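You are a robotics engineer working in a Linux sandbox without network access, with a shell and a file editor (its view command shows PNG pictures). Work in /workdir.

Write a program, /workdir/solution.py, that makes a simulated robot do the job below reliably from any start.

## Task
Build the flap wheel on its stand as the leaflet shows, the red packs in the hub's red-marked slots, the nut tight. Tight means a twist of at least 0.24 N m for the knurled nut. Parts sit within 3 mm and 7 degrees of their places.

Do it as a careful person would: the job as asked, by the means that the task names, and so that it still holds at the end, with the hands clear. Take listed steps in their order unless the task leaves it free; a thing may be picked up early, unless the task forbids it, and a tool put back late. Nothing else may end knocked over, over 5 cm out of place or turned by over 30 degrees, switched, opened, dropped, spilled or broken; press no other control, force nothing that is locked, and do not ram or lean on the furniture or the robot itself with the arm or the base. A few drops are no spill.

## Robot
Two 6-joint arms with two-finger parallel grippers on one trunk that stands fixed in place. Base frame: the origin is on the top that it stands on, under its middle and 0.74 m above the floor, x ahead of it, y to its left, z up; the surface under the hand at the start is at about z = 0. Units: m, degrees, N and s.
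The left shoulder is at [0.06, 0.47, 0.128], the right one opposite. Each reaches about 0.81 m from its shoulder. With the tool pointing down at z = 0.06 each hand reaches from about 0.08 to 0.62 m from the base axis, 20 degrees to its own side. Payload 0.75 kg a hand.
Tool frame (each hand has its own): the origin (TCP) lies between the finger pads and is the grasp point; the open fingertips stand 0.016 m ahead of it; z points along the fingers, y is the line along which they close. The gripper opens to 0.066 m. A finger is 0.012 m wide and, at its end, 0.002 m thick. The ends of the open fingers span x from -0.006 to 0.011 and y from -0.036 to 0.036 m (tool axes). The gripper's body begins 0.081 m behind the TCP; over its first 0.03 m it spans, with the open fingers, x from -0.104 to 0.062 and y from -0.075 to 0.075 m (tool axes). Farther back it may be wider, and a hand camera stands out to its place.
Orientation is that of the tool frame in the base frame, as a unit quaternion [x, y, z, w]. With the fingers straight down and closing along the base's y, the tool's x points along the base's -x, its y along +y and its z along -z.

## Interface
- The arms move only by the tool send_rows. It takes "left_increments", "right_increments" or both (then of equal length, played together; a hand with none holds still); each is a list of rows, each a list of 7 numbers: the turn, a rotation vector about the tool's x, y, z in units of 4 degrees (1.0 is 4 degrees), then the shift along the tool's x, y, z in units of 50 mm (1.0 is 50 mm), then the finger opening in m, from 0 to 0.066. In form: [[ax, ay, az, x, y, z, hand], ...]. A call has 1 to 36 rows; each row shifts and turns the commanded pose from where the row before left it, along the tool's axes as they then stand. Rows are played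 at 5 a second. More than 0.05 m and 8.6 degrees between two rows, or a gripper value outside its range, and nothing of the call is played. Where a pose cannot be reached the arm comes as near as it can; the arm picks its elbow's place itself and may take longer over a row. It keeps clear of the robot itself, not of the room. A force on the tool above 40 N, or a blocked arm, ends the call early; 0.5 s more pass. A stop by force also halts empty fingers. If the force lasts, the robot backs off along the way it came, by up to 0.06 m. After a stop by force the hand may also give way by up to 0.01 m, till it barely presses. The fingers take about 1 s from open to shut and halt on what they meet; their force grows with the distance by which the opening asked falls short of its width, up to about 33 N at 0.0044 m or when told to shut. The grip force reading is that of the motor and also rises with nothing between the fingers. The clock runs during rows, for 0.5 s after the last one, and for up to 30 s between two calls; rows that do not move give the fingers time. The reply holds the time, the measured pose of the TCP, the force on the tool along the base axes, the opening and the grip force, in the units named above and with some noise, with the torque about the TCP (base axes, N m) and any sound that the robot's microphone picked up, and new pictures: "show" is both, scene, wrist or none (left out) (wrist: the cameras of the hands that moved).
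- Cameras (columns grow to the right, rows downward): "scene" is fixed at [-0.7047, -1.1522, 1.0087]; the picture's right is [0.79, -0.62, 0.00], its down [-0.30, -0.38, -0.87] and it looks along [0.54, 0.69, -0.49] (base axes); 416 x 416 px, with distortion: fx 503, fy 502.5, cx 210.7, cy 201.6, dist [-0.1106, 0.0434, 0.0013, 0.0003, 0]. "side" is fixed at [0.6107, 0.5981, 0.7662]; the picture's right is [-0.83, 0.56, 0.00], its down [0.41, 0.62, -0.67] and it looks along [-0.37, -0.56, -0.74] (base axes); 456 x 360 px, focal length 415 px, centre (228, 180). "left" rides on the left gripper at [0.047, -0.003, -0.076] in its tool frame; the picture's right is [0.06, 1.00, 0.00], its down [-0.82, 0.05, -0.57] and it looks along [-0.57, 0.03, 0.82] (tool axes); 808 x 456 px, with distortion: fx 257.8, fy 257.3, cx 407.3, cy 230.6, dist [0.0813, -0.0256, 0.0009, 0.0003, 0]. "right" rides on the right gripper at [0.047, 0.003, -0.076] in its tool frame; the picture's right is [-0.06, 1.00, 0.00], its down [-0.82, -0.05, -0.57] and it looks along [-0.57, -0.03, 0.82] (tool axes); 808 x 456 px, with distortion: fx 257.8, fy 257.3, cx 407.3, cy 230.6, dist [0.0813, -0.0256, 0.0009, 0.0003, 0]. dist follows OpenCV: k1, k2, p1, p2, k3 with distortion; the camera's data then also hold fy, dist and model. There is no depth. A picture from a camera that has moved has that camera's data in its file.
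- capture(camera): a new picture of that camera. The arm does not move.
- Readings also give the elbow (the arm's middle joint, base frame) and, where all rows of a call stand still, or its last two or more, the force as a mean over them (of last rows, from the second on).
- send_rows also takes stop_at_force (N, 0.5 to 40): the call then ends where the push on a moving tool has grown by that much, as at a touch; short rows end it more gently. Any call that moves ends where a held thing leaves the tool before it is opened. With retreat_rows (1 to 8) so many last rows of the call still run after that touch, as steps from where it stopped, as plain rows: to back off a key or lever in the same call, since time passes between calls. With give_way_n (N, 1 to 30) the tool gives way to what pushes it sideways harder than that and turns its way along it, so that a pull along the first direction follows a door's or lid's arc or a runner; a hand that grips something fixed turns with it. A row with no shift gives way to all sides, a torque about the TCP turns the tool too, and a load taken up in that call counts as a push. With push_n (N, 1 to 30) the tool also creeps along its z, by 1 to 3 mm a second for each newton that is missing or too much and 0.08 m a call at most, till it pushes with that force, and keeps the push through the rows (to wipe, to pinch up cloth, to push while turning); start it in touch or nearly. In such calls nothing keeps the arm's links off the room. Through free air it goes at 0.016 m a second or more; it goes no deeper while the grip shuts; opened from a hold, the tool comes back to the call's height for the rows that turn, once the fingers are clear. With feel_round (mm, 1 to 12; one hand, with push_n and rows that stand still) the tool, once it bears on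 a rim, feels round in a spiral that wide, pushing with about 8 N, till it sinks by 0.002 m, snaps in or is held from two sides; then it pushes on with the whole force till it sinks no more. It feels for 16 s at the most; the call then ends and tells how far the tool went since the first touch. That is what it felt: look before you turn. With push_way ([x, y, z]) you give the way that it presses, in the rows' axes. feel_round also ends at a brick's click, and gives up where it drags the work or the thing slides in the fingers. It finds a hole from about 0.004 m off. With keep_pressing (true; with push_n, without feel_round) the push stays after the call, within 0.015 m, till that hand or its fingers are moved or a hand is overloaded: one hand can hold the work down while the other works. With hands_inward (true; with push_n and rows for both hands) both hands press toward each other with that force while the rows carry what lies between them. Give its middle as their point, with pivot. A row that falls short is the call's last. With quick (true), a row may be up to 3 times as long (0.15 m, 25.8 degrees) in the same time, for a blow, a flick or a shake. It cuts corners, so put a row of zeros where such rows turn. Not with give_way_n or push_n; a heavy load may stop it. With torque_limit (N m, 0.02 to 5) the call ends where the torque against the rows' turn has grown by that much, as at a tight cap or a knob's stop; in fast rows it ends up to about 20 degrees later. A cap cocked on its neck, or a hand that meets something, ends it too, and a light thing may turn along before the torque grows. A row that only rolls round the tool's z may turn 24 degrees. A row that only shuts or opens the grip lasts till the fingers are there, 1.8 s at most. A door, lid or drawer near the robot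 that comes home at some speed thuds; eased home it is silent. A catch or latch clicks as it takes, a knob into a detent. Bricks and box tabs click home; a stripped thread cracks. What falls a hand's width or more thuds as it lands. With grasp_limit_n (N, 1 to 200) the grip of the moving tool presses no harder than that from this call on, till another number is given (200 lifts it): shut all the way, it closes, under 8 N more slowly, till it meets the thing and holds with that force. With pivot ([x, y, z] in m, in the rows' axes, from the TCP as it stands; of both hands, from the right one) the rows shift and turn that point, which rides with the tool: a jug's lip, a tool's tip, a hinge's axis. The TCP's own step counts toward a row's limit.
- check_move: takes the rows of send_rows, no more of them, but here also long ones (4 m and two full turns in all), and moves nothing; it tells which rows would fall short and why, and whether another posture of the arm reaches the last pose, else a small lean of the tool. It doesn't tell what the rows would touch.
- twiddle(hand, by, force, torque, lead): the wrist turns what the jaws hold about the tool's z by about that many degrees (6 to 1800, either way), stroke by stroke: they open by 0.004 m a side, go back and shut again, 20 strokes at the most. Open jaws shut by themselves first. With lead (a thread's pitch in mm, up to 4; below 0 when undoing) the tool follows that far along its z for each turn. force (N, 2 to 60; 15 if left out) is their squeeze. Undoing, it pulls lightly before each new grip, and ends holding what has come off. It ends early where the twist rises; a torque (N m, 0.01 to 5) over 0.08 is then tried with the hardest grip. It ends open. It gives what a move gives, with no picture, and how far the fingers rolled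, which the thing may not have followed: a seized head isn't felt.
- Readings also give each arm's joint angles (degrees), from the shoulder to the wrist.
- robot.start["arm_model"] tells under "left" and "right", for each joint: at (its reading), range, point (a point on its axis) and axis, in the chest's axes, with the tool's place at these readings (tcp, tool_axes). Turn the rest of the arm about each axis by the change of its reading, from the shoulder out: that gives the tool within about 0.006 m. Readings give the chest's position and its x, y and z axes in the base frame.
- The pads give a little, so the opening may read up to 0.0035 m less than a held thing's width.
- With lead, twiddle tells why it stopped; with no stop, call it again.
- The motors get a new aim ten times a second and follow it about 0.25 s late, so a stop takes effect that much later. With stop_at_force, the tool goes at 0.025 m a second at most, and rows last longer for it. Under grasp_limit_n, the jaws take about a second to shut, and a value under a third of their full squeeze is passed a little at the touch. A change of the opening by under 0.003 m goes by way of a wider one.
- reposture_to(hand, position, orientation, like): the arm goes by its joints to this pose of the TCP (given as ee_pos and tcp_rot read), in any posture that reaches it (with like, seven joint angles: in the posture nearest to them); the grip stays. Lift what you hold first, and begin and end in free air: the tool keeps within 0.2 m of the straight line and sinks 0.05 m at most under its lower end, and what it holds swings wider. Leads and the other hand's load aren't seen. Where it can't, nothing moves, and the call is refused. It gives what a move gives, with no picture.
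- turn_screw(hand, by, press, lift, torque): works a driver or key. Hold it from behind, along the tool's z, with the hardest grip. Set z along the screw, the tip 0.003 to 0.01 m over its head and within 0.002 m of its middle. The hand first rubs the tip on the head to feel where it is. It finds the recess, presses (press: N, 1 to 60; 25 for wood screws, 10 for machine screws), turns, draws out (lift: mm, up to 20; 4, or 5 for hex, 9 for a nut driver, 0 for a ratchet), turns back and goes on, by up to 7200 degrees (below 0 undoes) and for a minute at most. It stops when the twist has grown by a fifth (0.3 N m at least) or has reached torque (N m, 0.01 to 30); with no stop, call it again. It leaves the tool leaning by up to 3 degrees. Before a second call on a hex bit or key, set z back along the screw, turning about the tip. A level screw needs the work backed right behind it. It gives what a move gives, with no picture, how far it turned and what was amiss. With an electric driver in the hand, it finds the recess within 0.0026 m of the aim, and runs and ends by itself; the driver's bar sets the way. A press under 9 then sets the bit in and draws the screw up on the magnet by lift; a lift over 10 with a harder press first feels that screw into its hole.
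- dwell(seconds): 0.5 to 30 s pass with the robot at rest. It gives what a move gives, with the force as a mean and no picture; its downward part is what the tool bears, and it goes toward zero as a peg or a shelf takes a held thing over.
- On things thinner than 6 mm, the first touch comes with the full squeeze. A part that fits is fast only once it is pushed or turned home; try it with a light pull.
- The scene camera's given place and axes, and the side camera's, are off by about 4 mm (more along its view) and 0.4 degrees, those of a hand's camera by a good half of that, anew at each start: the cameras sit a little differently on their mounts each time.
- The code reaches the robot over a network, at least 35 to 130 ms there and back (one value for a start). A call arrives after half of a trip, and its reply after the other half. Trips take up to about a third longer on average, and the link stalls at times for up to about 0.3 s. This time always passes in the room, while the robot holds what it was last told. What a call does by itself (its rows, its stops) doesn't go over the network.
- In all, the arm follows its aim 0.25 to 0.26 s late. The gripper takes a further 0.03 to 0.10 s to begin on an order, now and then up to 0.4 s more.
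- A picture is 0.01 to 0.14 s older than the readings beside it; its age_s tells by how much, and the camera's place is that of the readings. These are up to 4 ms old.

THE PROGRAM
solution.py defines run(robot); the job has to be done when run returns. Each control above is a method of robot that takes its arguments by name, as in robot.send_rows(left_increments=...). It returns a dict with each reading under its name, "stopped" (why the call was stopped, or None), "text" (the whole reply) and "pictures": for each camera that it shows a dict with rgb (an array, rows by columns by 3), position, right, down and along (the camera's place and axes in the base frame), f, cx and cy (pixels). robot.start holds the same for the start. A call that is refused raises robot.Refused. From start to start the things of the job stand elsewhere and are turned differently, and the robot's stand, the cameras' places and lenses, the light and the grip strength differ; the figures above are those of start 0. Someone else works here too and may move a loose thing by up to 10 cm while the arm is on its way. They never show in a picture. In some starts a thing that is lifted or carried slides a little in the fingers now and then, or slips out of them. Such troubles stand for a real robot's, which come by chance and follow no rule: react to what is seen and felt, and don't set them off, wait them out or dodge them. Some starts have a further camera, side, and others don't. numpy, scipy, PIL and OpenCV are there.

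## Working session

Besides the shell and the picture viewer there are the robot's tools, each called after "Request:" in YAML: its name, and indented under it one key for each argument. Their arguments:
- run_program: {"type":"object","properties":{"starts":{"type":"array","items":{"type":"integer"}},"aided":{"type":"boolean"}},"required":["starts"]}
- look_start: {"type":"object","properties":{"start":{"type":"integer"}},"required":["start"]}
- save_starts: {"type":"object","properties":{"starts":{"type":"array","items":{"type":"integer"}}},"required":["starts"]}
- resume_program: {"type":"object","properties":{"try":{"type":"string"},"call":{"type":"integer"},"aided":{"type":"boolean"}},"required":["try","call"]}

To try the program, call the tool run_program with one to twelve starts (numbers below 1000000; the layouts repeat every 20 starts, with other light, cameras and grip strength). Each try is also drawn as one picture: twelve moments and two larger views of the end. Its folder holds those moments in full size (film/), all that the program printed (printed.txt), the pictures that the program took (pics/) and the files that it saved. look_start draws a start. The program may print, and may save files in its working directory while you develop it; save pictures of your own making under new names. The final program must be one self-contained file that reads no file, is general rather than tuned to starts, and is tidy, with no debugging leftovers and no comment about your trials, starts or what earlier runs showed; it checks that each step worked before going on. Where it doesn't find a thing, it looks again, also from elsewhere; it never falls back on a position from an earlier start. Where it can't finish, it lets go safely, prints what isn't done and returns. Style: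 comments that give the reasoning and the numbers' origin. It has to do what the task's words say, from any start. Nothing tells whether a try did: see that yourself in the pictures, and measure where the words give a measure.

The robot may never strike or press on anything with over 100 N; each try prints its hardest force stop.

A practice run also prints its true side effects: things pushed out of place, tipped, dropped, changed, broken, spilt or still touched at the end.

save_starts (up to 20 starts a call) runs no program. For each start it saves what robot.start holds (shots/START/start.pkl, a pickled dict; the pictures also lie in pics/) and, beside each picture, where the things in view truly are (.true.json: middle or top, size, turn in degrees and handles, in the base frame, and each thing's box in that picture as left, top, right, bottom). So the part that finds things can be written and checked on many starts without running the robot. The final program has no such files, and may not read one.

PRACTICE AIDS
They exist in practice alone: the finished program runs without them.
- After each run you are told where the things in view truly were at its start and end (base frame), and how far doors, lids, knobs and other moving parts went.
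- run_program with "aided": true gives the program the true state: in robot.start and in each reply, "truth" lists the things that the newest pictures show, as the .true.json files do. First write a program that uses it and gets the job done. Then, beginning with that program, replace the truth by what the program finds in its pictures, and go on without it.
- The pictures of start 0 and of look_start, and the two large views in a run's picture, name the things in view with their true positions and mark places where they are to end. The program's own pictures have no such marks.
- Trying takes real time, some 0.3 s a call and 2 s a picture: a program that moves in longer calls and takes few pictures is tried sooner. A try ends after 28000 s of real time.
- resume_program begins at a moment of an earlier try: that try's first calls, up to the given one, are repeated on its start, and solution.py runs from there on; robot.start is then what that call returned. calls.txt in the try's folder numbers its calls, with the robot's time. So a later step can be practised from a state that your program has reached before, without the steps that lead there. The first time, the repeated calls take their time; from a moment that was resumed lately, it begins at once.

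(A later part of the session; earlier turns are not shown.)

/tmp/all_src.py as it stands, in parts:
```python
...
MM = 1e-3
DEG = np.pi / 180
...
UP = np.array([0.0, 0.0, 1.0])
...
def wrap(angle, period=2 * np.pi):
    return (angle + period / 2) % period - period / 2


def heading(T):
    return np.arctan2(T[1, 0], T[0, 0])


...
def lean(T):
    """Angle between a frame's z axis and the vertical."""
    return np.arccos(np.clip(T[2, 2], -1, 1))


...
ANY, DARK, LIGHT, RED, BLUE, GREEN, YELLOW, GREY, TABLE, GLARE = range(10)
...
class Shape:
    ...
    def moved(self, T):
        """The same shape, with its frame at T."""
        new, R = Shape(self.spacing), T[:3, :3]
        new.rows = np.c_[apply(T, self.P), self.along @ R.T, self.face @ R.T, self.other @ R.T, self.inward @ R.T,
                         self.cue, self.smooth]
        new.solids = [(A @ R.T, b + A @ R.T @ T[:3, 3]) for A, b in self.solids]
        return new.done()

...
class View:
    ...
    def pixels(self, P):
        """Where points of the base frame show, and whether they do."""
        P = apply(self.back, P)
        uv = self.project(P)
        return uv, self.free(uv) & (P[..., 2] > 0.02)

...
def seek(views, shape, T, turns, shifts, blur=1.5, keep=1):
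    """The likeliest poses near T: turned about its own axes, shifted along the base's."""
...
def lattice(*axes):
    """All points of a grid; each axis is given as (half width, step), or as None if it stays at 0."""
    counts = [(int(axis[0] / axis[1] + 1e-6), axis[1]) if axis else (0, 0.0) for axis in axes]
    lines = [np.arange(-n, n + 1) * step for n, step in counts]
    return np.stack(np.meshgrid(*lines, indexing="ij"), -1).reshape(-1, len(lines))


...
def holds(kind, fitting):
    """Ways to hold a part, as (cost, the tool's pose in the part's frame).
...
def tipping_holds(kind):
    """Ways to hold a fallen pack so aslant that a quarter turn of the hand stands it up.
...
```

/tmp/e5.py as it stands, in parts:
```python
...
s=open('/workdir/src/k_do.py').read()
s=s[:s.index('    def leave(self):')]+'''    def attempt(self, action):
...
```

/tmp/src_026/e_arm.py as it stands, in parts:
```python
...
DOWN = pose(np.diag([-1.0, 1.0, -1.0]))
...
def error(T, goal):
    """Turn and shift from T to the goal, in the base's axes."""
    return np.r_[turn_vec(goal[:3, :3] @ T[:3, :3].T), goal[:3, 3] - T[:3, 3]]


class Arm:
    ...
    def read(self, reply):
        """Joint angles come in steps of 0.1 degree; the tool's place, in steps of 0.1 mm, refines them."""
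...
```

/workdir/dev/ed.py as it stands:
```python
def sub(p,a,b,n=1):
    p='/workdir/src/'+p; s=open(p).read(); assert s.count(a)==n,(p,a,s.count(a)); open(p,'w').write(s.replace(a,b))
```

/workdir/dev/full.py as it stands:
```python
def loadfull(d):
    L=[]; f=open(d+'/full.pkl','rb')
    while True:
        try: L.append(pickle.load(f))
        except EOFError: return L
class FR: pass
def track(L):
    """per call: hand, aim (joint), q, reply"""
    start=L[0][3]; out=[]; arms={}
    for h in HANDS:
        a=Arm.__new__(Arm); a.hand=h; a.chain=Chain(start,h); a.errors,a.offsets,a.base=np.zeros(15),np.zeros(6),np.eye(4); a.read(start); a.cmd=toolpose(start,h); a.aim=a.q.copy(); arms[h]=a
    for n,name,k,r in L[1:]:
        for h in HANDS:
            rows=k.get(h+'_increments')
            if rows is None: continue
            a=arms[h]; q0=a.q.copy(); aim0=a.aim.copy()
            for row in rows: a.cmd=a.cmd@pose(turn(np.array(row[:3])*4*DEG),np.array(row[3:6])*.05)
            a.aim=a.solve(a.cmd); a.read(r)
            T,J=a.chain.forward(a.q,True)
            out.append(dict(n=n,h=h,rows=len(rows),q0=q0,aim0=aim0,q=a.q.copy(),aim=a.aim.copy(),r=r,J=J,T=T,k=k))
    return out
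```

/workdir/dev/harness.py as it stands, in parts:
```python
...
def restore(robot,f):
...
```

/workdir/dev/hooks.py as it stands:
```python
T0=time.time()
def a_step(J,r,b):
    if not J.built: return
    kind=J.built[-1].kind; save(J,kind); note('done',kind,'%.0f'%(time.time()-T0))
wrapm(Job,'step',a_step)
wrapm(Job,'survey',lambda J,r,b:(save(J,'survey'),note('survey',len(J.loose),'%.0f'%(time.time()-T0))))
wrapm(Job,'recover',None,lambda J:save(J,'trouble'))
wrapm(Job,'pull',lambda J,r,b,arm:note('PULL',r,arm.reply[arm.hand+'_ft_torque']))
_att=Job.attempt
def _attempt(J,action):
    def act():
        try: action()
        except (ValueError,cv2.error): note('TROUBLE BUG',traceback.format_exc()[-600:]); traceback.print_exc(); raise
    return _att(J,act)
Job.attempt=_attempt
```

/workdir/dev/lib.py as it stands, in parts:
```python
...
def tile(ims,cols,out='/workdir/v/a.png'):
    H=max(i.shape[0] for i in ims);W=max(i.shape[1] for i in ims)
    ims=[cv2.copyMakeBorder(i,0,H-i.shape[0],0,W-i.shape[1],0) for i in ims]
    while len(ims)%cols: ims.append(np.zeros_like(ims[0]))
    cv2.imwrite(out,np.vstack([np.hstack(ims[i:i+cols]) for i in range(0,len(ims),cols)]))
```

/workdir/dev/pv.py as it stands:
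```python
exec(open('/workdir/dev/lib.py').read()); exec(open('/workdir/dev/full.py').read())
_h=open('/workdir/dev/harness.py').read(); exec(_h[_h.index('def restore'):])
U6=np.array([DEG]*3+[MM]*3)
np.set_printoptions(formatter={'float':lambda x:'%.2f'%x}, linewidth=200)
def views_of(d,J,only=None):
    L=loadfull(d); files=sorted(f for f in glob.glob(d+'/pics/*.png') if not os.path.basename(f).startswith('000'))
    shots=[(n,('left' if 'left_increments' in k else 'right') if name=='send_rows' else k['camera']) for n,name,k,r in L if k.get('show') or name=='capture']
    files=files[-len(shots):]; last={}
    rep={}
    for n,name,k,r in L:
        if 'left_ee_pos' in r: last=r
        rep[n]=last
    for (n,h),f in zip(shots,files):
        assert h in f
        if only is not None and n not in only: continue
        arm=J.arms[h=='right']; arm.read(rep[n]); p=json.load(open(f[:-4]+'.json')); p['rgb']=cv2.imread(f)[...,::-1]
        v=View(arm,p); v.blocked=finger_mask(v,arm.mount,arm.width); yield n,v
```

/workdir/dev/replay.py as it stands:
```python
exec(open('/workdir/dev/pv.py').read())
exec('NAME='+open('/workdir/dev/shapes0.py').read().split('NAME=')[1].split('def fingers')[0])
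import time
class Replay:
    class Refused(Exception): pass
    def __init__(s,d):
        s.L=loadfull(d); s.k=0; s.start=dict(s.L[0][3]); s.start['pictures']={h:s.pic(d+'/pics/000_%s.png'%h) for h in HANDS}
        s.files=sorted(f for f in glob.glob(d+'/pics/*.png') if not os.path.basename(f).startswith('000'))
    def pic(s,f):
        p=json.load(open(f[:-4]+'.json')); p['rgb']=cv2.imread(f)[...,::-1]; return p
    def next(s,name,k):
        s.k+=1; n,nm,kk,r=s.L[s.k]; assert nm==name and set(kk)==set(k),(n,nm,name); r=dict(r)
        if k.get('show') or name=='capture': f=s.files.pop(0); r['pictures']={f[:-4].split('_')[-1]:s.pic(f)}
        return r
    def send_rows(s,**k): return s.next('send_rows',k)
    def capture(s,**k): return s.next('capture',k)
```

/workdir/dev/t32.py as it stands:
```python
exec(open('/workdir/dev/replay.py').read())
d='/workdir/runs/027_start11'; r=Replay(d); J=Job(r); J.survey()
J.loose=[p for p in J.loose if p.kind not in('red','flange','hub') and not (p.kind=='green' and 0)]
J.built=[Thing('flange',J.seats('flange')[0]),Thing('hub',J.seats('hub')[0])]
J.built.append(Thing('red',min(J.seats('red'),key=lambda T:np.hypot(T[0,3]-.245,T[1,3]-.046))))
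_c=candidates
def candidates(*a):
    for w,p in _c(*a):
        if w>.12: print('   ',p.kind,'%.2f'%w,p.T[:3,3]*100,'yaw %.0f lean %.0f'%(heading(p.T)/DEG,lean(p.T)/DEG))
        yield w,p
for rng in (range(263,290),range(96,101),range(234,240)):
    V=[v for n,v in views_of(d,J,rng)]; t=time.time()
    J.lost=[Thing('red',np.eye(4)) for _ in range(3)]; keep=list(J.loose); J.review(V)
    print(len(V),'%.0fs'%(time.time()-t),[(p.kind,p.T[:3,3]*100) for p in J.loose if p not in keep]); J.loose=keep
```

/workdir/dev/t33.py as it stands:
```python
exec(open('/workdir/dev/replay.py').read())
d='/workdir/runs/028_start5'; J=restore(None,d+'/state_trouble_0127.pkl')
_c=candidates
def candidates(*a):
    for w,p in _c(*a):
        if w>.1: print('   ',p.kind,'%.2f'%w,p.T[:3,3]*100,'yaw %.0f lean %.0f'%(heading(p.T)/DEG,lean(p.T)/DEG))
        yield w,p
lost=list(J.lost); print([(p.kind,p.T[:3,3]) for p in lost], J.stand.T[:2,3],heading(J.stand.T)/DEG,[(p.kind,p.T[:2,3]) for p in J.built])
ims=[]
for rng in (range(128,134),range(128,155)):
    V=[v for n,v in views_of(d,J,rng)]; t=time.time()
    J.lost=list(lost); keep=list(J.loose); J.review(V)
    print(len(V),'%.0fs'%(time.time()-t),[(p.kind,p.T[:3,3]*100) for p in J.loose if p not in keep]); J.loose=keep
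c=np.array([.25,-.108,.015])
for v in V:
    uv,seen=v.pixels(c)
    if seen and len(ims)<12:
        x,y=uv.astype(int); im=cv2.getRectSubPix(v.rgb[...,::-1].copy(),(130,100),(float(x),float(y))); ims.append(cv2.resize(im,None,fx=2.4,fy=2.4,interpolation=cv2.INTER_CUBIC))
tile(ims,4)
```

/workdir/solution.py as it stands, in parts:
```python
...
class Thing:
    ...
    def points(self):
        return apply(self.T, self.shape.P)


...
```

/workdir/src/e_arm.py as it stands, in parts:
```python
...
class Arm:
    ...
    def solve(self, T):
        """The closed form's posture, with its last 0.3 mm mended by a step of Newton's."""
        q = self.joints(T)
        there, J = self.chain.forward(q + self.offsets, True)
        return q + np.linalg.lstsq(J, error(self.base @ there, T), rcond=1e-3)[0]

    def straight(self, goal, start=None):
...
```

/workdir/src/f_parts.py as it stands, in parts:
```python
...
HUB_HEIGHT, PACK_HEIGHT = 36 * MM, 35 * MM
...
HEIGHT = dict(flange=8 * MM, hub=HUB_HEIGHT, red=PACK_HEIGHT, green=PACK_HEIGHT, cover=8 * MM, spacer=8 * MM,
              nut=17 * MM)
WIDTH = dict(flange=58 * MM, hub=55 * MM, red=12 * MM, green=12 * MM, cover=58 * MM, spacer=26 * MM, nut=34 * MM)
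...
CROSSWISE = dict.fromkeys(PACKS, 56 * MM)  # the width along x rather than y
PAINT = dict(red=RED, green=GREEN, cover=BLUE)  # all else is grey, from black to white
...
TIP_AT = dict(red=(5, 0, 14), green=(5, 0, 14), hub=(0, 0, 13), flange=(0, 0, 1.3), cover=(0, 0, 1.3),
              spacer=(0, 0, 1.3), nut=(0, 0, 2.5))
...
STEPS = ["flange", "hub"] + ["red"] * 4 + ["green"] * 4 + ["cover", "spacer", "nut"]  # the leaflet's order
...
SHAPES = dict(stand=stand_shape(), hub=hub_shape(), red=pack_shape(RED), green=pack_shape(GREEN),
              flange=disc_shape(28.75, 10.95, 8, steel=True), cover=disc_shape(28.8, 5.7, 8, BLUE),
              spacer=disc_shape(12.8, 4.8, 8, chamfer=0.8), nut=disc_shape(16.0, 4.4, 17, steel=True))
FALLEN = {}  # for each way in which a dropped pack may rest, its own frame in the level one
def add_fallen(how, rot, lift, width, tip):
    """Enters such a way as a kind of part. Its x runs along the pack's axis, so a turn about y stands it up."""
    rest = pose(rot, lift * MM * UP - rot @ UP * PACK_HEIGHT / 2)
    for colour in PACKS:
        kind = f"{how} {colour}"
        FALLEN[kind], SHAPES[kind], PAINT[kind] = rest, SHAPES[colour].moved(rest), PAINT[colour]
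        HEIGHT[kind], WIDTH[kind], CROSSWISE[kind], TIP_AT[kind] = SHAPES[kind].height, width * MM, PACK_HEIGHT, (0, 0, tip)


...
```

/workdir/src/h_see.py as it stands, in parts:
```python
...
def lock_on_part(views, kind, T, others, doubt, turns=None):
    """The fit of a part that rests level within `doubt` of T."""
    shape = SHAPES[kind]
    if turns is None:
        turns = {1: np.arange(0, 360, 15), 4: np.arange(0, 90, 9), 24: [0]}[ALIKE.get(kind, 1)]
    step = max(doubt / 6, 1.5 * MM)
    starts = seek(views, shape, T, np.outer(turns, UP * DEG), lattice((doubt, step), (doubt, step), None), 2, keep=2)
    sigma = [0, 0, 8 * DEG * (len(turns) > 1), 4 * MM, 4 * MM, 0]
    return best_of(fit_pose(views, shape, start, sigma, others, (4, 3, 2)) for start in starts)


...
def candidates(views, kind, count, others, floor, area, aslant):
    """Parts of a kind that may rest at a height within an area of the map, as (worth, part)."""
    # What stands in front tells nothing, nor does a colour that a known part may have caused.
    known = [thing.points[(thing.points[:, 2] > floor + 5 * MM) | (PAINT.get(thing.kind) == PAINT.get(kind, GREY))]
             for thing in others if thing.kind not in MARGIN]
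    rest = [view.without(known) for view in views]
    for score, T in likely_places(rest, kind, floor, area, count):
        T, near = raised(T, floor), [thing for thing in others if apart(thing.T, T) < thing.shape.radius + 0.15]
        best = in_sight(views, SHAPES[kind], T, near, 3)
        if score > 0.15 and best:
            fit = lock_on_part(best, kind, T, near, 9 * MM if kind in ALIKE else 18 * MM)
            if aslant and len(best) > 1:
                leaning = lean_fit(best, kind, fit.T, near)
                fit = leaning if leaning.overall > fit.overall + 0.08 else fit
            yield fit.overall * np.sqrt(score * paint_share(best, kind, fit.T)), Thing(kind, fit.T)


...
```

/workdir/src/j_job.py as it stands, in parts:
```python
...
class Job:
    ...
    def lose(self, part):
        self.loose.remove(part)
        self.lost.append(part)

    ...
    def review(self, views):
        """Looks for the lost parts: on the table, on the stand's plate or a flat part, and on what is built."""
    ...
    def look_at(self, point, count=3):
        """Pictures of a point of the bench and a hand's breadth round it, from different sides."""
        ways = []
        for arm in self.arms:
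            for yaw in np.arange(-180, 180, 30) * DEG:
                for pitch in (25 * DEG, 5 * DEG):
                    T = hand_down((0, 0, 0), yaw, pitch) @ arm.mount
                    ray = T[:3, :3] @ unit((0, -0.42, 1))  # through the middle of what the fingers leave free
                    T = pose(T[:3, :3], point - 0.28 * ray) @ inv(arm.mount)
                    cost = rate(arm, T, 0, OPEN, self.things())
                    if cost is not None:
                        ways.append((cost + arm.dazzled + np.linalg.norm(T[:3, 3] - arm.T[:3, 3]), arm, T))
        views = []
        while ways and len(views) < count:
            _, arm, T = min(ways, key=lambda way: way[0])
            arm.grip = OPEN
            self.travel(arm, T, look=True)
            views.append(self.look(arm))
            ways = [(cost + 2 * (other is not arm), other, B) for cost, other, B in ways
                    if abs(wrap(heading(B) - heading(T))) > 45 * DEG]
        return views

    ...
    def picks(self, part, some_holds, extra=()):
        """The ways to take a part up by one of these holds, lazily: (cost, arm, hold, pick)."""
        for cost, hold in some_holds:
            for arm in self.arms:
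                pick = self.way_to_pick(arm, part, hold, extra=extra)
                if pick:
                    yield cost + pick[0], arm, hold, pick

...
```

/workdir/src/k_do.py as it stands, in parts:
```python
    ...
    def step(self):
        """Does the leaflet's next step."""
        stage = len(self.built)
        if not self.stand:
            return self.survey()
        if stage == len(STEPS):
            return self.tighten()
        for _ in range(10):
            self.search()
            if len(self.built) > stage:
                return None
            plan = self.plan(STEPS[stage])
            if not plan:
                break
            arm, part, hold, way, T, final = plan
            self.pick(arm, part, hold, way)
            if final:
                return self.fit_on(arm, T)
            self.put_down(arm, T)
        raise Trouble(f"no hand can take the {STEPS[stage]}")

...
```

View /workdir/v/a.png

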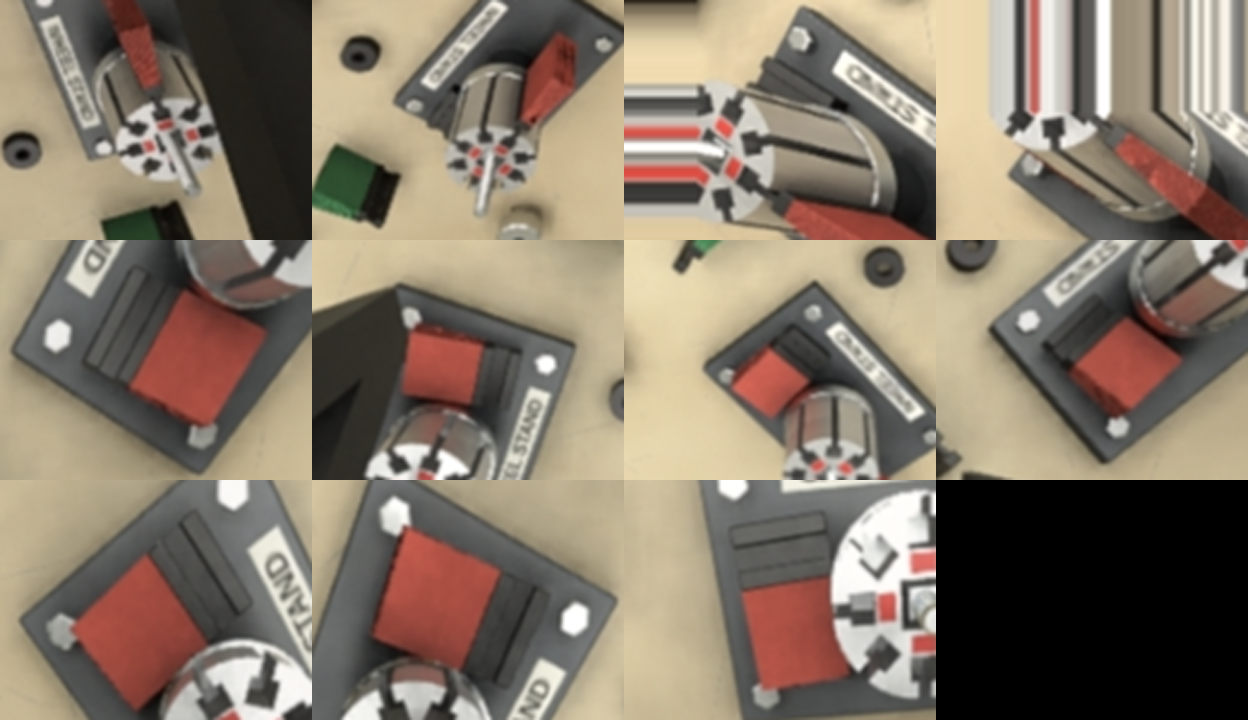

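```bash
cd /workdir && cat > /tmp/e6.py <<'EOF'
exec(open('/workdir/dev/ed.py').read())
sub('f_parts.py','''        FALLEN[kind], SHAPES[kind], PAINT[kind] = rest, SHAPES[colour].moved(rest), PAINT[colour]
        HEIGHT[kind], WIDTH[kind], CROSSWISE[kind], TIP_AT[kind] = SHAPES[kind].height, width * MM, PACK_HEIGHT, (0, 0, tip)
''','''        shape = SHAPES[kind] = SHAPES[colour].moved(rest)
        shape.cue[shape.cue == DARK] = ANY  # it may rest on the stand's plate, which is darker still
        FALLEN[kind], PAINT[kind], TIP_AT[kind] = rest, PAINT[colour], (0, 0, tip)
        HEIGHT[kind], WIDTH[kind], CROSSWISE[kind] = shape.height, width * MM, PACK_HEIGHT
''')
sub('h_see.py','''    starts = seek(views, shape, T, np.outer(turns, UP * DEG), lattice((doubt, step), (doubt, step), None), 2, keep=2)
''','''    keep = 6 if kind in FALLEN else 2  # seen from the side, the flaps are a square that fits four ways
    starts = seek(views, shape, T, np.outer(turns, UP * DEG), lattice((doubt, step), (doubt, step), None), 2, keep)
''')
sub('j_job.py','''            ways = [(cost + 2 * (other is not arm), other, B) for cost, other, B in ways
                    if abs(wrap(heading(B) - heading(T))) > 45 * DEG]
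''','''            ways = [(cost + (other is not arm), other, B) for cost, other, B in ways
                    if abs(wrap(heading(B) - heading(T))) > 100 * DEG]
''')
sub('k_do.py','''            if not plan:
                break
''','''            if not plan:
                for part in [part for part in self.loose if part.name == STEPS[stage]]:
                    self.lose(part)  # it may rest otherwise than it seemed to
                break
''')
sub('e_arm.py','''        """The closed form's posture, with its last 0.3 mm mended by a step of Newton's."""''','''        """The closed form's posture, with its last 0.3 mm mended by a step of Newton's, within the joints' range."""''')
sub('e_arm.py','''        return q + np.linalg.lstsq(J, error(self.base @ there, T), rcond=1e-3)[0]
''','''        q += np.linalg.lstsq(J, error(self.base @ there, T), rcond=1e-3)[0]
        return np.clip(q, *(self.chain.limits + (2 * DEG, -2 * DEG)).T)
''')
EOF
python3 /tmp/e6.py; cat >> dev/t33.py <<'EOF'
J.lost=list(lost); J.review(V); p=J.loose[-1]
print(p.kind,[(round(c,1),a.hand,round(lean(h@DOWN)/DEG)) for c,a,h,_ in J.picks(p,holds(p.kind,False))],len(list(J.picks(p,tipping_holds(p.kind)))))
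print(np.array(J.arms[0].chain.limits)/DEG)
EOF
python3 dev/t33.py 2>&1 | head -40;  python3 dev/t32.py 2>&1 | grep -v "^ " | head
```

```text
[('red', array([0.25, -0.08, 0.14]))] [0.25 -0.06] 0.9368086650019757 [('flange', array([0.25, -0.06])), ('hub', array([0.25, -0.06])), ('red', array([0.25, -0.01]))]
3 1s []
    red 0.29 [24.72 -9.46 -0.83] yaw -80 lean 2
    red 0.24 [25.20 -9.92 -0.35] yaw 7 lean 28
    flat red 0.51 [25.04 -10.33 1.39] yaw -85 lean 4
    root up red 0.22 [26.62 -8.91 -0.78] yaw 17 lean 16
    root down red 0.19 [26.21 -11.69 0.94] yaw -174 lean 0
23 13s [('flat red', array([25.04, -10.33, 1.39]))]
    red 0.29 [24.72 -9.46 -0.83] yaw -80 lean 2
    red 0.24 [25.20 -9.92 -0.35] yaw 7 lean 28
    flat red 0.51 [25.04 -10.33 1.39] yaw -85 lean 4
    root up red 0.22 [26.62 -8.91 -0.78] yaw 17 lean 16
    root down red 0.19 [26.21 -11.69 0.94] yaw -174 lean 0
flat red [(np.float64(2.5), 'right', 10), (np.float64(3.8), 'right', 20), (np.float64(3.6), 'right', 20), (np.float64(4.7), 'right', 30), (np.float64(4.7), 'right', 30), (np.float64(6.3), 'right', 42)] 2
[[-175.00 175.00]
 [-104.00 70.00]
 [2.00 178.00]
 [-175.00 175.00]
 [-105.00 126.00]
 [-175.00 175.00]]
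26 23s [('red', array([29.59, 25.61, 0.94])), ('root down red', array([32.35, 35.56, 0.00])), ('root up red', array([49.66, 30.36, 0.00]))]
3 8s [('red', array([18.51, 30.15, 0.00])), ('red', array([6.95, 32.96, 0.00])), ('root down red', array([32.35, 35.57, 0.00]))]
3 11s [('red', array([29.53, 25.60, 0.94])), ('root down red', array([32.35, 35.57, 0.00])), ('root up red', array([49.57, 30.31, 0.00]))]
```

```bash
cd /workdir && cat > /tmp/e7.py <<'EOF'
exec(open('/workdir/dev/ed.py').read())
sub('j_job.py','> 100 * DEG]','> 80 * DEG]')
sub('h_see.py','''                fit = leaning if leaning.overall > fit.overall + 0.08 else fit
''','''                if leaning.overall > fit.overall + 0.08 and Thing(kind, leaning.T).points[:, 2].min() > -3 * MM:
                    fit = leaning
''')
EOF
python3 /tmp/e7.py; (cat src/*.py dev/harness.py dev/hooks.py dev/run5.py; echo "MOST,WHICH,P_CARRY,P_SMALL=6,random.choice([STEPS[:2]+STEPS[-3:],STEPS[-4:]]),.4,.03") > solution.py; python3 -c "
import ast;ast.parse(open('/workdir/solution.py').read())"; OMP_NUM_THREADS=1 python3 dev/t32.py 2>&1 | grep -v "^ " | head -3
```

```text
26 24s [('red', array([29.59, 25.61, 0.94])), ('root down red', array([32.35, 35.56, 0.00])), ('root up red', array([49.66, 30.35, 0.00]))]
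3 8s [('red', array([18.51, 30.15, 0.00])), ('red', array([6.95, 32.96, 0.00])), ('root down red', array([32.35, 35.57, 0.00]))]
3 12s [('red', array([29.53, 25.60, 0.94])), ('root down red', array([32.35, 35.57, 0.00])), ('root up red', array([49.58, 30.31, 0.00]))]
```

Request:
run_program:
  starts: [2,3,6,7,9,12]
  aided: true

```text
start 2: the program ran to its end; ended at 985 s after 376 calls; force stops 0; side effects: none; picture: runs/029_start2/film.png
truly, at the start (base frame, m): steel flange middle [0.146, 0.107, 0.004], turned -58.0 degrees; slotted hub middle [0.332, -0.353, 0.018], turned -63.0 degrees; red flap pack middle [0.101, -0.054, 0.018], turned 13.0 degrees; green flap pack middle [0.148, -0.125, 0.018], turned 89.0 degrees; red flap pack middle [0.128, 0.223, 0.018], turned -145.0 degrees; green flap pack middle [0.343, -0.155, 0.018], turned 155.0 degrees; red flap pack middle [0.391, 0.067, 0.018], turned -120.0 degrees; green flap pack middle [0.452, 0.054, 0.018], turned -93.0 degrees; red flap pack middle [0.405, 0.157, 0.018], turned -29.0 degrees; green flap pack middle [0.373, -0.09, 0.018], turned 174.0 degrees; blue cover plate middle [0.301, 0.339, 0.004], turned -6.0 degrees; black spacer middle [0.462, -0.006, 0.004], turned -89.0 degrees; knurled nut middle [0.219, -0.037, 0.009], turned 47.0 degrees; leaflet middle [0.607, -0.054, 0.133], turned -90.0 degrees
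truly, at the end (base frame, m): steel flange middle [0.295, -0.011, 0.034], turned -45.0 degrees; slotted hub middle [0.295, -0.009, 0.056], turned 0.0 degrees; red flap pack middle [0.295, -0.053, 0.055], turned -90.0 degrees; green flap pack middle [0.325, -0.04, 0.055], turned -45.0 degrees; red flap pack middle [0.295, 0.034, 0.055], turned 90.0 degrees; green flap pack middle [0.264, 0.022, 0.055], turned 135.0 degrees; red flap pack middle [0.338, -0.009, 0.055], turned 0.0 degrees; green flap pack middle [0.325, 0.021, 0.055], turned 45.0 degrees; red flap pack middle [0.251, -0.01, 0.055], turned 180.0 degrees; green flap pack middle [0.264, -0.04, 0.055], turned -135.0 degrees; blue cover plate middle [0.296, -0.01, 0.078], turned -47.0 degrees; black spacer middle [0.296, -0.009, 0.086], turned -53.0 degrees; knurled nut middle [0.295, -0.01, 0.098], turned 60.0 degrees; parts bin middle [0.58, -0.57, 0.063], turned -90.0 degrees; wire brush middle [0.61, 0.47, 0.02], turned -82.0 degrees
Trouble: the green has slipped out of the fingers
Trouble: the green has slipped out of the fingers
Trouble: the cover has slipped out of the fingers
Trouble: the spacer has slipped out of the fingers
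Trouble: the spacer has slipped out of the fingers
The wheel is built and its nut is tight.
time 1332 cpu 80

start 3: the program ran to its end; ended at 862 s after 324 calls; force stops 0; side effects: none; picture: runs/029_start3/film.png
truly, at the start (base frame, m): steel flange middle [0.328, 0.201, 0.004], turned -86.0 degrees; slotted hub middle [0.241, 0.114, 0.018], turned -117.0 degrees; red flap pack middle [0.09, 0.054, 0.018], turned 17.0 degrees; green flap pack middle [0.099, -0.209, 0.018], turned -174.0 degrees; red flap pack middle [0.156, -0.029, 0.018], turned -49.0 degrees; green flap pack middle [0.347, -0.301, 0.018], turned 91.0 degrees; red flap pack middle [0.375, -0.024, 0.018], turned 27.0 degrees; green flap pack middle [0.313, -0.149, 0.018], turned -80.0 degrees; red flap pack middle [0.309, 0.396, 0.018], turned 100.0 degrees; green flap pack middle [0.322, -0.423, 0.018], turned 145.0 degrees; blue cover plate middle [0.441, 0.243, 0.004], turned 128.0 degrees; black spacer middle [0.401, 0.051, 0.004], turned 89.0 degrees; knurled nut middle [0.073, -0.154, 0.009], turned 128.0 degrees; wire brush middle [0.61, 0.47, 0.02], turned -82.0 degrees; parts bin middle [0.58, -0.57, 0.063], turned -90.0 degrees; leaflet middle [0.579, -0.11, 0.133], turned -82.0 degrees
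truly, at the end (base frame, m): steel flange middle [0.295, -0.01, 0.034], turned -105.0 degrees; slotted hub middle [0.295, -0.01, 0.056], turned -90.0 degrees; red flap pack middle [0.295, -0.053, 0.055], turned -90.0 degrees; green flap pack middle [0.264, -0.04, 0.055], turned -135.0 degrees; red flap pack middle [0.252, -0.01, 0.055], turned -180.0 degrees; green flap pack middle [0.326, -0.04, 0.055], turned -45.0 degrees; red flap pack middle [0.339, -0.009, 0.055], turned 0.0 degrees; green flap pack middle [0.325, 0.021, 0.055], turned 45.0 degrees; red flap pack middle [0.294, 0.034, 0.055], turned 90.0 degrees; green flap pack middle [0.264, 0.021, 0.055], turned 135.0 degrees; blue cover plate middle [0.296, -0.01, 0.078], turned 98.0 degrees; black spacer middle [0.296, -0.01, 0.086], turned -127.0 degrees; knurled nut middle [0.295, -0.01, 0.098], turned 106.0 degrees; parts bin middle [0.58, -0.57, 0.063], turned -90.0 degrees; wire brush middle [0.61, 0.47, 0.02], turned -82.0 degrees
Trouble: the flange has slipped out of the fingers
Trouble: the hub has slipped out of the fingers
Trouble: the spacer has slipped out of the fingers
Trouble: the nut has slipped out of the fingers
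The wheel is built and its nut is tight.
time 1154 cpu 57

start 6: the program ran to its end; ended at 1315 s after 467 calls; force stops 0; side effects: none; picture: runs/029_start6/film.png
truly, at the start (base frame, m): steel flange middle [0.138, 0.094, 0.004], turned 114.0 degrees; slotted hub middle [0.056, -0.111, 0.018], turned 85.0 degrees; red flap pack middle [0.119, 0.25, 0.018], turned -20.0 degrees; green flap pack middle [0.282, 0.204, 0.018], turned 172.0 degrees; red flap pack middle [0.224, 0.212, 0.018], turned 95.0 degrees; green flap pack middle [0.113, -0.013, 0.018], turned -3.0 degrees; red flap pack middle [0.39, 0.265, 0.018], turned -99.0 degrees; green flap pack middle [0.347, -0.035, 0.018], turned -130.0 degrees; red flap pack middle [0.357, 0.081, 0.018], turned 76.0 degrees; green flap pack middle [0.286, -0.118, 0.018], turned 18.0 degrees; blue cover plate middle [0.288, 0.362, 0.004], turned -20.0 degrees; black spacer middle [0.236, -0.067, 0.004], turned 17.0 degrees; knurled nut middle [0.092, -0.211, 0.009], turned 156.0 degrees; leaflet middle [0.552, 0.092, 0.133], turned -87.0 degrees
truly, at the end (base frame, m): steel flange middle [0.245, 0.09, 0.034], turned 99.0 degrees; slotted hub middle [0.245, 0.09, 0.056], turned 179.0 degrees; red flap pack middle [0.244, 0.046, 0.055], turned -91.0 degrees; green flap pack middle [0.276, 0.12, 0.055], turned 44.0 degrees; red flap pack middle [0.201, 0.09, 0.055], turned 179.0 degrees; green flap pack middle [0.275, 0.058, 0.055], turned -46.0 degrees; red flap pack middle [0.288, 0.089, 0.055], turned -1.0 degrees; green flap pack middle [0.214, 0.121, 0.055], turned 134.0 degrees; red flap pack middle [0.246, 0.133, 0.055], turned 88.0 degrees; green flap pack middle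 [0.214, 0.059, 0.055], turned -136.0 degrees; blue cover plate middle [0.245, 0.09, 0.078], turned -49.0 degrees; black spacer middle [0.245, 0.089, 0.086], turned 17.0 degrees; knurled nut middle [0.245, 0.09, 0.098], turned 119.0 degrees; parts bin middle [0.53, -0.47, 0.063], turned -90.0 degrees; wire brush middle [0.56, 0.57, 0.02], turned -82.0 degrees
Trouble: the green has slipped out of the fingers
Trouble: the green has slipped out of the fingers
Trouble: the jaws closed to 0 mm on the root down green
Trouble: the flat green has slipped out of the fingers
Trouble: the green has slipped out of the fingers
Trouble: the flat green has slipped out of the fingers
The wheel is built and its nut is tight.
time 1716 cpu 129

start 7: the program ran to its end; ended at 1216 s after 461 calls; force stops 0; side effects: none; picture: runs/029_start7/film.png
truly, at the start (base frame, m): steel flange middle [0.165, 0.265, 0.004], turned -111.0 degrees; slotted hub middle [0.025, -0.145, 0.018], turned 5.0 degrees; red flap pack middle [0.179, 0.15, 0.018], turned 160.0 degrees; green flap pack middle [0.184, 0.045, 0.018], turned 154.0 degrees; red flap pack middle [0.313, 0.074, 0.018], turned 4.0 degrees; green flap pack middle [0.218, -0.351, 0.018], turned 79.0 degrees; red flap pack middle [0.425, -0.081, 0.018], turned 16.0 degrees; green flap pack middle [0.372, -0.016, 0.018], turned -34.0 degrees; red flap pack middle [0.386, 0.181, 0.018], turned -39.0 degrees; green flap pack middle [0.317, -0.278, 0.018], turned -66.0 degrees; blue cover plate middle [0.286, 0.228, 0.004], turned -113.0 degrees; black spacer middle [0.234, -0.141, 0.004], turned -174.0 degrees; knurled nut middle [0.338, -0.171, 0.009], turned 143.0 degrees; leaflet middle [0.6,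 0.03, 0.133], turned -90.0 degrees
truly, at the end (base frame, m): steel flange middle [0.295, -0.009, 0.034], turned -37.0 degrees; slotted hub middle [0.295, -0.01, 0.056], turned -91.0 degrees; red flap pack middle [0.294, -0.053, 0.055], turned -91.0 degrees; green flap pack middle [0.326, 0.021, 0.055], turned 44.0 degrees; red flap pack middle [0.339, -0.01, 0.055], turned -1.0 degrees; green flap pack middle [0.325, -0.041, 0.055], turned -48.0 degrees; red flap pack middle [0.252, -0.009, 0.055], turned 179.0 degrees; green flap pack middle [0.265, 0.022, 0.055], turned 134.0 degrees; red flap pack middle [0.296, 0.034, 0.055], turned 89.0 degrees; green flap pack middle [0.264, -0.04, 0.055], turned -136.0 degrees; blue cover plate middle [0.295, -0.01, 0.078], turned -133.0 degrees; black spacer middle [0.294, -0.01, 0.086], turned -144.0 degrees; knurled nut middle [0.295, -0.01, 0.098], turned -120.0 degrees; parts bin middle [0.58, -0.57, 0.063], turned -90.0 degrees; wire brush middle [0.61, 0.47, 0.02], turned -82.0 degrees
Trouble: the flange has slipped out of the fingers
Trouble: the flange has slipped out of the fingers
Trouble: the flange has slipped out of the fingers
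Trouble: the flange has slipped out of the fingers
Trouble: the hub has slipped out of the fingers
Trouble: the red is not where it was
Trouble: the nut has slipped out of the fingers
The wheel is built and its nut is tight.
time 1572 cpu 76

start 9: the program ran to its end; ended at 1571 s after 510 calls; force stops 0; side effects: none; picture: runs/029_start9/film.png
truly, at the start (base frame, m): steel flange middle [0.104, -0.08, 0.004], turned 58.0 degrees; slotted hub middle [0.203, 0.084, 0.018], turned 157.0 degrees; red flap pack middle [0.249, 0.226, 0.018], turned 58.0 degrees; green flap pack middle [0.545, -0.245, 0.018], turned -72.0 degrees; red flap pack middle [0.436, 0.029, 0.018], turned 178.0 degrees; green flap pack middle [0.278, -0.292, 0.018], turned 23.0 degrees; red flap pack middle [0.33, 0.15, 0.018], turned 66.0 degrees; green flap pack middle [0.458, -0.216, 0.018], turned -138.0 degrees; red flap pack middle [0.394, 0.152, 0.018], turned -105.0 degrees; green flap pack middle [0.367, -0.039, 0.018], turned -50.0 degrees; blue cover plate middle [0.331, -0.148, 0.004], turned 115.0 degrees; black spacer middle [0.234, -0.232, 0.004], turned 123.0 degrees; knurled nut middle [0.252, -0.161, 0.009], turned 144.0 degrees; leaflet middle [0.606, 0.058, 0.133], turned -87.0 degrees
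truly, at the end (base frame, m): steel flange middle [0.294, -0.01, 0.034], turned 117.0 degrees; slotted hub middle [0.295, -0.01, 0.056], turned 89.0 degrees; red flap pack middle [0.296, 0.034, 0.055], turned 89.0 degrees; green flap pack middle [0.262, -0.038, 0.055], turned -141.0 degrees; red flap pack middle [0.295, -0.053, 0.055], turned -91.0 degrees; green flap pack middle [0.325, -0.041, 0.055], turned -46.0 degrees; red flap pack middle [0.339, -0.01, 0.055], turned -1.0 degrees; green flap pack middle [0.326, 0.021, 0.055], turned 44.0 degrees; red flap pack middle [0.252, -0.009, 0.055], turned 179.0 degrees; green flap pack middle [0.265, 0.022, 0.055], turned 134.0 degrees; blue cover plate middle [0.295, -0.009, 0.078], turned 99.0 degrees; black spacer middle [0.174, -0.162, 0.012], turned -103.0 degrees; knurled nut middle [0.252, -0.161, 0.009], turned 144.0 degrees; parts bin middle [0.58, -0.57, 0.063], turned -90.0 degrees; wire brush middle [0.61, 0.47, 0.02], turned -82.0 degrees
Trouble: the green has slipped out of the fingers
Trouble: the spacer has slipped out of the fingers
Trouble: the spacer is not where it was
Trouble: the spacer is not where it was
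Trouble: the spacer is not where it was
Trouble: the jaws closed to 6 mm on the spacer
Trouble: the spacer is nowhere to be seen
Trouble: the jaws closed to 7 mm on the spacer
Trouble: the spacer is not where it was
Not done: fit the spacer, fit the nut, tighten the nut.
time 2075 cpu 158

start 12: the program ran to its end; ended at 1565 s after 495 calls; force stops 0; side effects: none; picture: runs/029_start12/film.png
truly, at the start (base frame, m): steel flange middle [0.384, -0.065, 0.004], turned -134.0 degrees; slotted hub middle [0.423, -0.369, 0.018], turned -164.0 degrees; red flap pack middle [0.177, 0.238, 0.018], turned -14.0 degrees; green flap pack middle [0.179, 0.061, 0.018], turned 46.0 degrees; red flap pack middle [0.368, 0.257, 0.018], turned 175.0 degrees; green flap pack middle [0.323, -0.201, 0.018], turned 122.0 degrees; red flap pack middle [0.302, 0.121, 0.018], turned 115.0 degrees; green flap pack middle [0.179, -0.01, 0.018], turned -80.0 degrees; red flap pack middle [0.313, 0.323, 0.018], turned 115.0 degrees; green flap pack middle [0.151, -0.203, 0.018], turned -5.0 degrees; blue cover plate middle [0.409, 0.157, 0.004], turned -104.0 degrees; black spacer middle [0.402, 0.059, 0.004], turned 94.0 degrees; knurled nut middle [0.02, -0.187, 0.009], turned -124.0 degrees; leaflet middle [0.573, -0.044, 0.133], turned -87.0 degrees
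truly, at the end (base frame, m): steel flange middle [0.294, -0.01, 0.034], turned -75.0 degrees; slotted hub middle [0.295, -0.01, 0.056], turned -88.0 degrees; red flap pack middle [0.252, -0.012, 0.055], turned -178.0 degrees; green flap pack middle [0.325, 0.022, 0.055], turned 47.0 degrees; red flap pack middle [0.339, -0.009, 0.055], turned 2.0 degrees; green flap pack middle [0.264, 0.02, 0.055], turned 137.0 degrees; red flap pack middle [0.296, -0.054, 0.055], turned -88.0 degrees; green flap pack middle [0.266, -0.042, 0.055], turned -133.0 degrees; red flap pack middle [0.294, 0.033, 0.055], turned 92.0 degrees; green flap pack middle [0.327, -0.04, 0.055], turned -43.0 degrees; blue cover plate middle [0.309, -0.014, 0.102], turned -58.0 degrees; black spacer middle [0.402, 0.059, 0.004], turned 94.0 degrees; knurled nut middle [0.02, -0.187, 0.009], turned -124.0 degrees; parts bin middle [0.58, -0.57, 0.063], turned -90.0 degrees; wire brush middle [0.61, 0.47, 0.02], turned -82.0 degrees
Trouble: the hub has slipped out of the fingers
Trouble: the cover has slipped out of the fingers
Trouble: the cover is nowhere to be seen
Trouble: the cover is nowhere to be seen
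Trouble: the cover is nowhere to be seen
Trouble: the cover is nowhere to be seen
Trouble: the cover is nowhere to be seen
Trouble: the cover is nowhere to be seen
Trouble: the cover is nowhere to be seen
Not done: fit the cover, fit the spacer, fit the nut, tighten the nut.
time 1982 cpu 124
```

```bash
cd /workdir && cat > dev/t34.py <<'EOF'
# when did seated packs turn?
exec(open('/workdir/dev/full.py').read().split('class FR')[0]); import pickle,sys,numpy as np,glob
for d in sorted(glob.glob('/workdir/runs/'+sys.argv[1])):
    L=loadfull(d); last={}; out=[]
    for n,name,k,r in L:
        t=r.get('truth')
        if not t or not (k.get('show') or name=='capture'): continue
        t=t['things'] if isinstance(t,dict) else t
        hub=[x for x in t if 'hub' in x['name'] and abs(x['centre'][2]-.056)<.002]
        for x in t:
            if hub and 'pack' in x['name'] and abs(x['centre'][2]-.055)<.002 and x.get('tilt',0)<10:
                a=(x['yaw']-hub[0]['yaw'])%360; slot=round(a/45)%8; dev=(a+22.5)%45-22.5
                if abs(dev-last.get(slot,0))>=2: out.append('[%d] s%d %.0f'%(n,slot,dev)); last[slot]=dev
    print(d[-11:],' '.join(out[:14]))
EOF
python3 dev/t34.py '02[789]_start*'; for s in 9 12 6; do echo "== $s"; grep "STAGED\|review found\|TROUBLE\|PUT" runs/029_start$s/notes.txt | cut -c1-130 | head -$((s==6?22:9)); done
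```

```text
027_start11 
027_start14 
028_start11 
/028_start5 
/028_start8 
029_start12 
/029_start2 
/029_start3 
/029_start6 [161] s2 3 [188] s2 1
/029_start7 [391] s1 -3
/029_start9 [361] s3 -5
== 9
[63] PUT green [10.50 -18.00]
[65] STAGED green row 16 way 419 z 44 r 248
[65] TROUBLE the green has slipped out of the fingers
[70] review found flat green [10.83 -18.21 0.00] yaw -32 lean 0 r 254 TRUE (array([10.80, -18.10, 0.60]), 90)
[75] PUT flat green [40.75 -33.99]
[133] PUT red [13.50 -7.50]
[206] PUT green [42.00 -33.00]
[246] STAGED spacer row 8 way 267 z 46 r 48
[246] TROUBLE the spacer has slipped out of the fingers
== 12
[50] STAGED hub row 1 way 10 z 111 r 18
[50] TROUBLE the hub has slipped out of the fingers
[111] PUT red [10.50 -6.00]
[199] STAGED cover row 14 way 257 z 46 r 16
[199] TROUBLE the cover has slipped out of the fingers
[228] TROUBLE the cover is nowhere to be seen
[255] TROUBLE the cover is nowhere to be seen
[304] TROUBLE the cover is nowhere to be seen
[350] TROUBLE the cover is nowhere to be seen
== 6
[45] PUT hub [10.50 -9.00]
[157] STAGED green row 2 way 74 z 129 r 54
[157] TROUBLE the green has slipped out of the fingers
[164] review found flat green [7.48 -3.47 0.00] yaw -153 lean 0 r 213 TRUE (array([7.20, -3.40, 0.60]), 90)
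[169] PUT flat green [11.07 24.04]
[200] STAGED green row 4 way 67 z 132 r 57
[200] TROUBLE the green has slipped out of the fingers
[205] review found root down green [41.26 11.09 0.00] yaw -173 lean 0 r 166 TRUE (array([42.40, 10.10, 0.60]), 90)
[212] TROUBLE the jaws closed to 0 mm on the root down green
[218] review found flat green [42.70 9.90 0.00] yaw 102 lean 0 r 180 TRUE (array([42.40, 10.10, 0.60]), 90)
[223] PUT flat green [10.50 24.00]
[233] PUT flat green [35.96 23.43]
[235] STAGED flat green row 14 way 487 z 45 r 173
[235] TROUBLE the flat green has slipped out of the fingers
[263] review found flat green [9.91 28.57 0.00] yaw -122 lean 0 r 247 TRUE (array([9.60, 28.60, 0.60]), 90)
[269] PUT flat green [35.96 23.43]
[285] STAGED green row 2 way 15 z 78 r 53
[300] STAGED green row 15 way 329 z 46 r 23
[300] TROUBLE the green has slipped out of the fingers
[305] review found flat green [25.79 2.76 7.09] yaw 82 lean 2 r 62 TRUE (array([25.50, 2.90, 7.80]), 92)
[312] PUT flat green [13.75 -3.99]
[314] STAGED flat green row 29 way 213 z 115 r 184
```

```bash
cd /workdir && awk -F'[][]' '$2>=355 && $2<=364' runs/029_start9/notes.txt | grep -v "SEATED\|gauge" | cut -c1-140 | head -12; echo; awk -F'[][]' '$2>=380 && $2<=392' runs/029_start7/notes.txt | grep -v "SEATED\|gauge" | cut -c1-140 | head -12; echo; grep "review found\|TROUBLE" runs/029_start9/notes.txt | cut -c1-130 | tail -15; cat dev/mont.py | head -20; ls runs/029_start12/pics | sed -n '100,104p'
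```

```text
[355] settle 1 [0.27 -0.25 0.17 0.09 0.87 0.91]
[356] settle 0 [0.04 0.03 -0.17 -0.72 -0.56 -0.15]
[357] jaws 0.0 -> 6.4 22.5
[357] TROUBLE the jaws closed to 6 mm on the spacer
[358] jaws 18.4 -> 18.5 0.1

[380] jaws 31.2 -> 31.2 0.0
[381] done spacer 1304
[381] PICK right nut [33.89 -18.08] pitch 0
[382] measure nut q0.75 [0.00 -0.00 -0.00 0.62 0.29 0.21]
[383] settle 0 [-0.17 0.02 -0.17 0.20 -0.92 1.07]
[384] settle 0 [-0.14 -0.02 0.01 -0.02 0.73 0.04]
[385] jaws 0.0 -> 30.5 33.1
[386] held q0.59 56 [0.00 0.02 -0.00 -0.12 0.12 0.44] w 30.5
[388] STAGED nut row 9 way 202 z 45 r 18
[388] TROUBLE the nut has slipped out of the fingers
[389] jaws 12.1 -> 12.4 0.1

[70] review found flat green [10.83 -18.21 0.00] yaw -32 lean 0 r 254 TRUE (array([10.80, -18.10, 0.60]), 90)
[246] TROUBLE the spacer has slipped out of the fingers
[273] review found spacer [17.87 -15.55 0.00] yaw 0 lean 0 r 186 TRUE (array([17.80, -15.40, 1.20]), 90)
[274] TROUBLE the spacer is not where it was
[278] review found spacer [17.82 -15.37 0.00] yaw 0 lean 0 r 185 TRUE (array([17.80, -15.40, 1.20]), 90)
[279] TROUBLE the spacer is not where it was
[305] review found spacer [17.82 -15.36 0.00] yaw 0 lean 0 r 185 TRUE (array([17.80, -15.40, 1.20]), 90)
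[306] TROUBLE the spacer is not where it was
[352] review found spacer [25.87 -7.50 1.39] yaw -1 lean 15 r 73 TRUE (array([17.80, -15.40, 1.20]), 90)
[357] TROUBLE the jaws closed to 6 mm on the spacer
[405] TROUBLE the spacer is nowhere to be seen
[452] review found spacer [17.94 -15.64 0.00] yaw 0 lean 0 r 186 TRUE (array([17.80, -15.40, 1.20]), 90)
[459] TROUBLE the jaws closed to 7 mm on the spacer
[507] review found spacer [62.86 35.33 0.00] yaw 0 lean 0 r 494 TRUE (array([17.40, -16.20, 1.20]), 90)
[508] TROUBLE the spacer is not where it was
import sys,cv2,numpy as np
# usage: mont.py out cols scale x0,y0,x1,y1 files...
out,cols,sc,box=sys.argv[1],int(sys.argv[2]),float(sys.argv[3]),sys.argv[4]
ims=[]
for f in sys.argv[5:]:
    b=box
    if '@' in f: f,b=f.split('@')
    im=cv2.imread(f)
    if b!='-':
        x0,y0,x1,y1=map(int,b.split(',')); im=im[y0:y1,x0:x1]
    im=cv2.resize(im,None,fx=sc,fy=sc,interpolation=cv2.INTER_CUBIC if sc>1 else cv2.INTER_AREA)
    cv2.putText(im,f.split('/')[-1][:-4],(3,14),0,.5,(0,255,255),1)
    ims.append(im)
H=max(i.shape[0] for i in ims);W=max(i.shape[1] for i in ims)
ims=[cv2.copyMakeBorder(i,0,H-i.shape[0],0,W-i.shape[1],0) for i in ims]
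while len(ims)%cols: ims.append(np.zeros_like(ims[0]))
cv2.imwrite(out,np.vstack([np.hstack(ims[i:i+cols]) for i in range(0,len(ims),cols)]))
129_left.png
132_left.json
132_left.png
133_left.json
133_left.png
```

```bash
cd /workdir && cat > dev/t35.py <<'EOF'
exec(open('/workdir/dev/replay.py').read())
ims=[]
for d,f,rng,c in (('029_start12','0199',range(200,206),(.305,-.012,.095)),('029_start9','0246',range(274,280),(.178,-.154,.012))):
    d='/workdir/runs/'+d; J=restore(None,d+'/state_trouble_%s.pkl'%f); k=0
    for n,v in views_of(d,J,rng):
        uv,seen=v.pixels(np.array(c))
        if seen and k<4:
            k+=1; im=cv2.getRectSubPix(v.rgb[...,::-1].copy(),(130,100),tuple(map(float,uv))); ims.append(cv2.resize(im,None,fx=2,fy=2,interpolation=cv2.INTER_CUBIC))
    L=loadfull(d); t=[r['truth'] for n,_,_,r in L if n==rng[-1]][0]; t=t['things'] if isinstance(t,dict) else t
    print([x for x in t if ('cover' if '12' in d else 'spacer') in x['name']])
tile(ims,4)
EOF
python3 dev/t35.py 2>&1 | cut -c1-300 | head
```

```text
[{'name': 'blue cover plate', 'centre': [0.309, -0.014, 0.102], 'size': [0.058, 0.058, 0.008], 'yaw': -58.0, 'tilt': 90, 'foot_top_z': [0.067, 0.138]}]
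[{'name': 'black spacer', 'centre': [0.178, -0.154, 0.012], 'size': [0.026, 0.026, 0.008], 'yaw': -165.0, 'tilt': 90, 'foot_top_z': [-0.005, 0.029]}]
```

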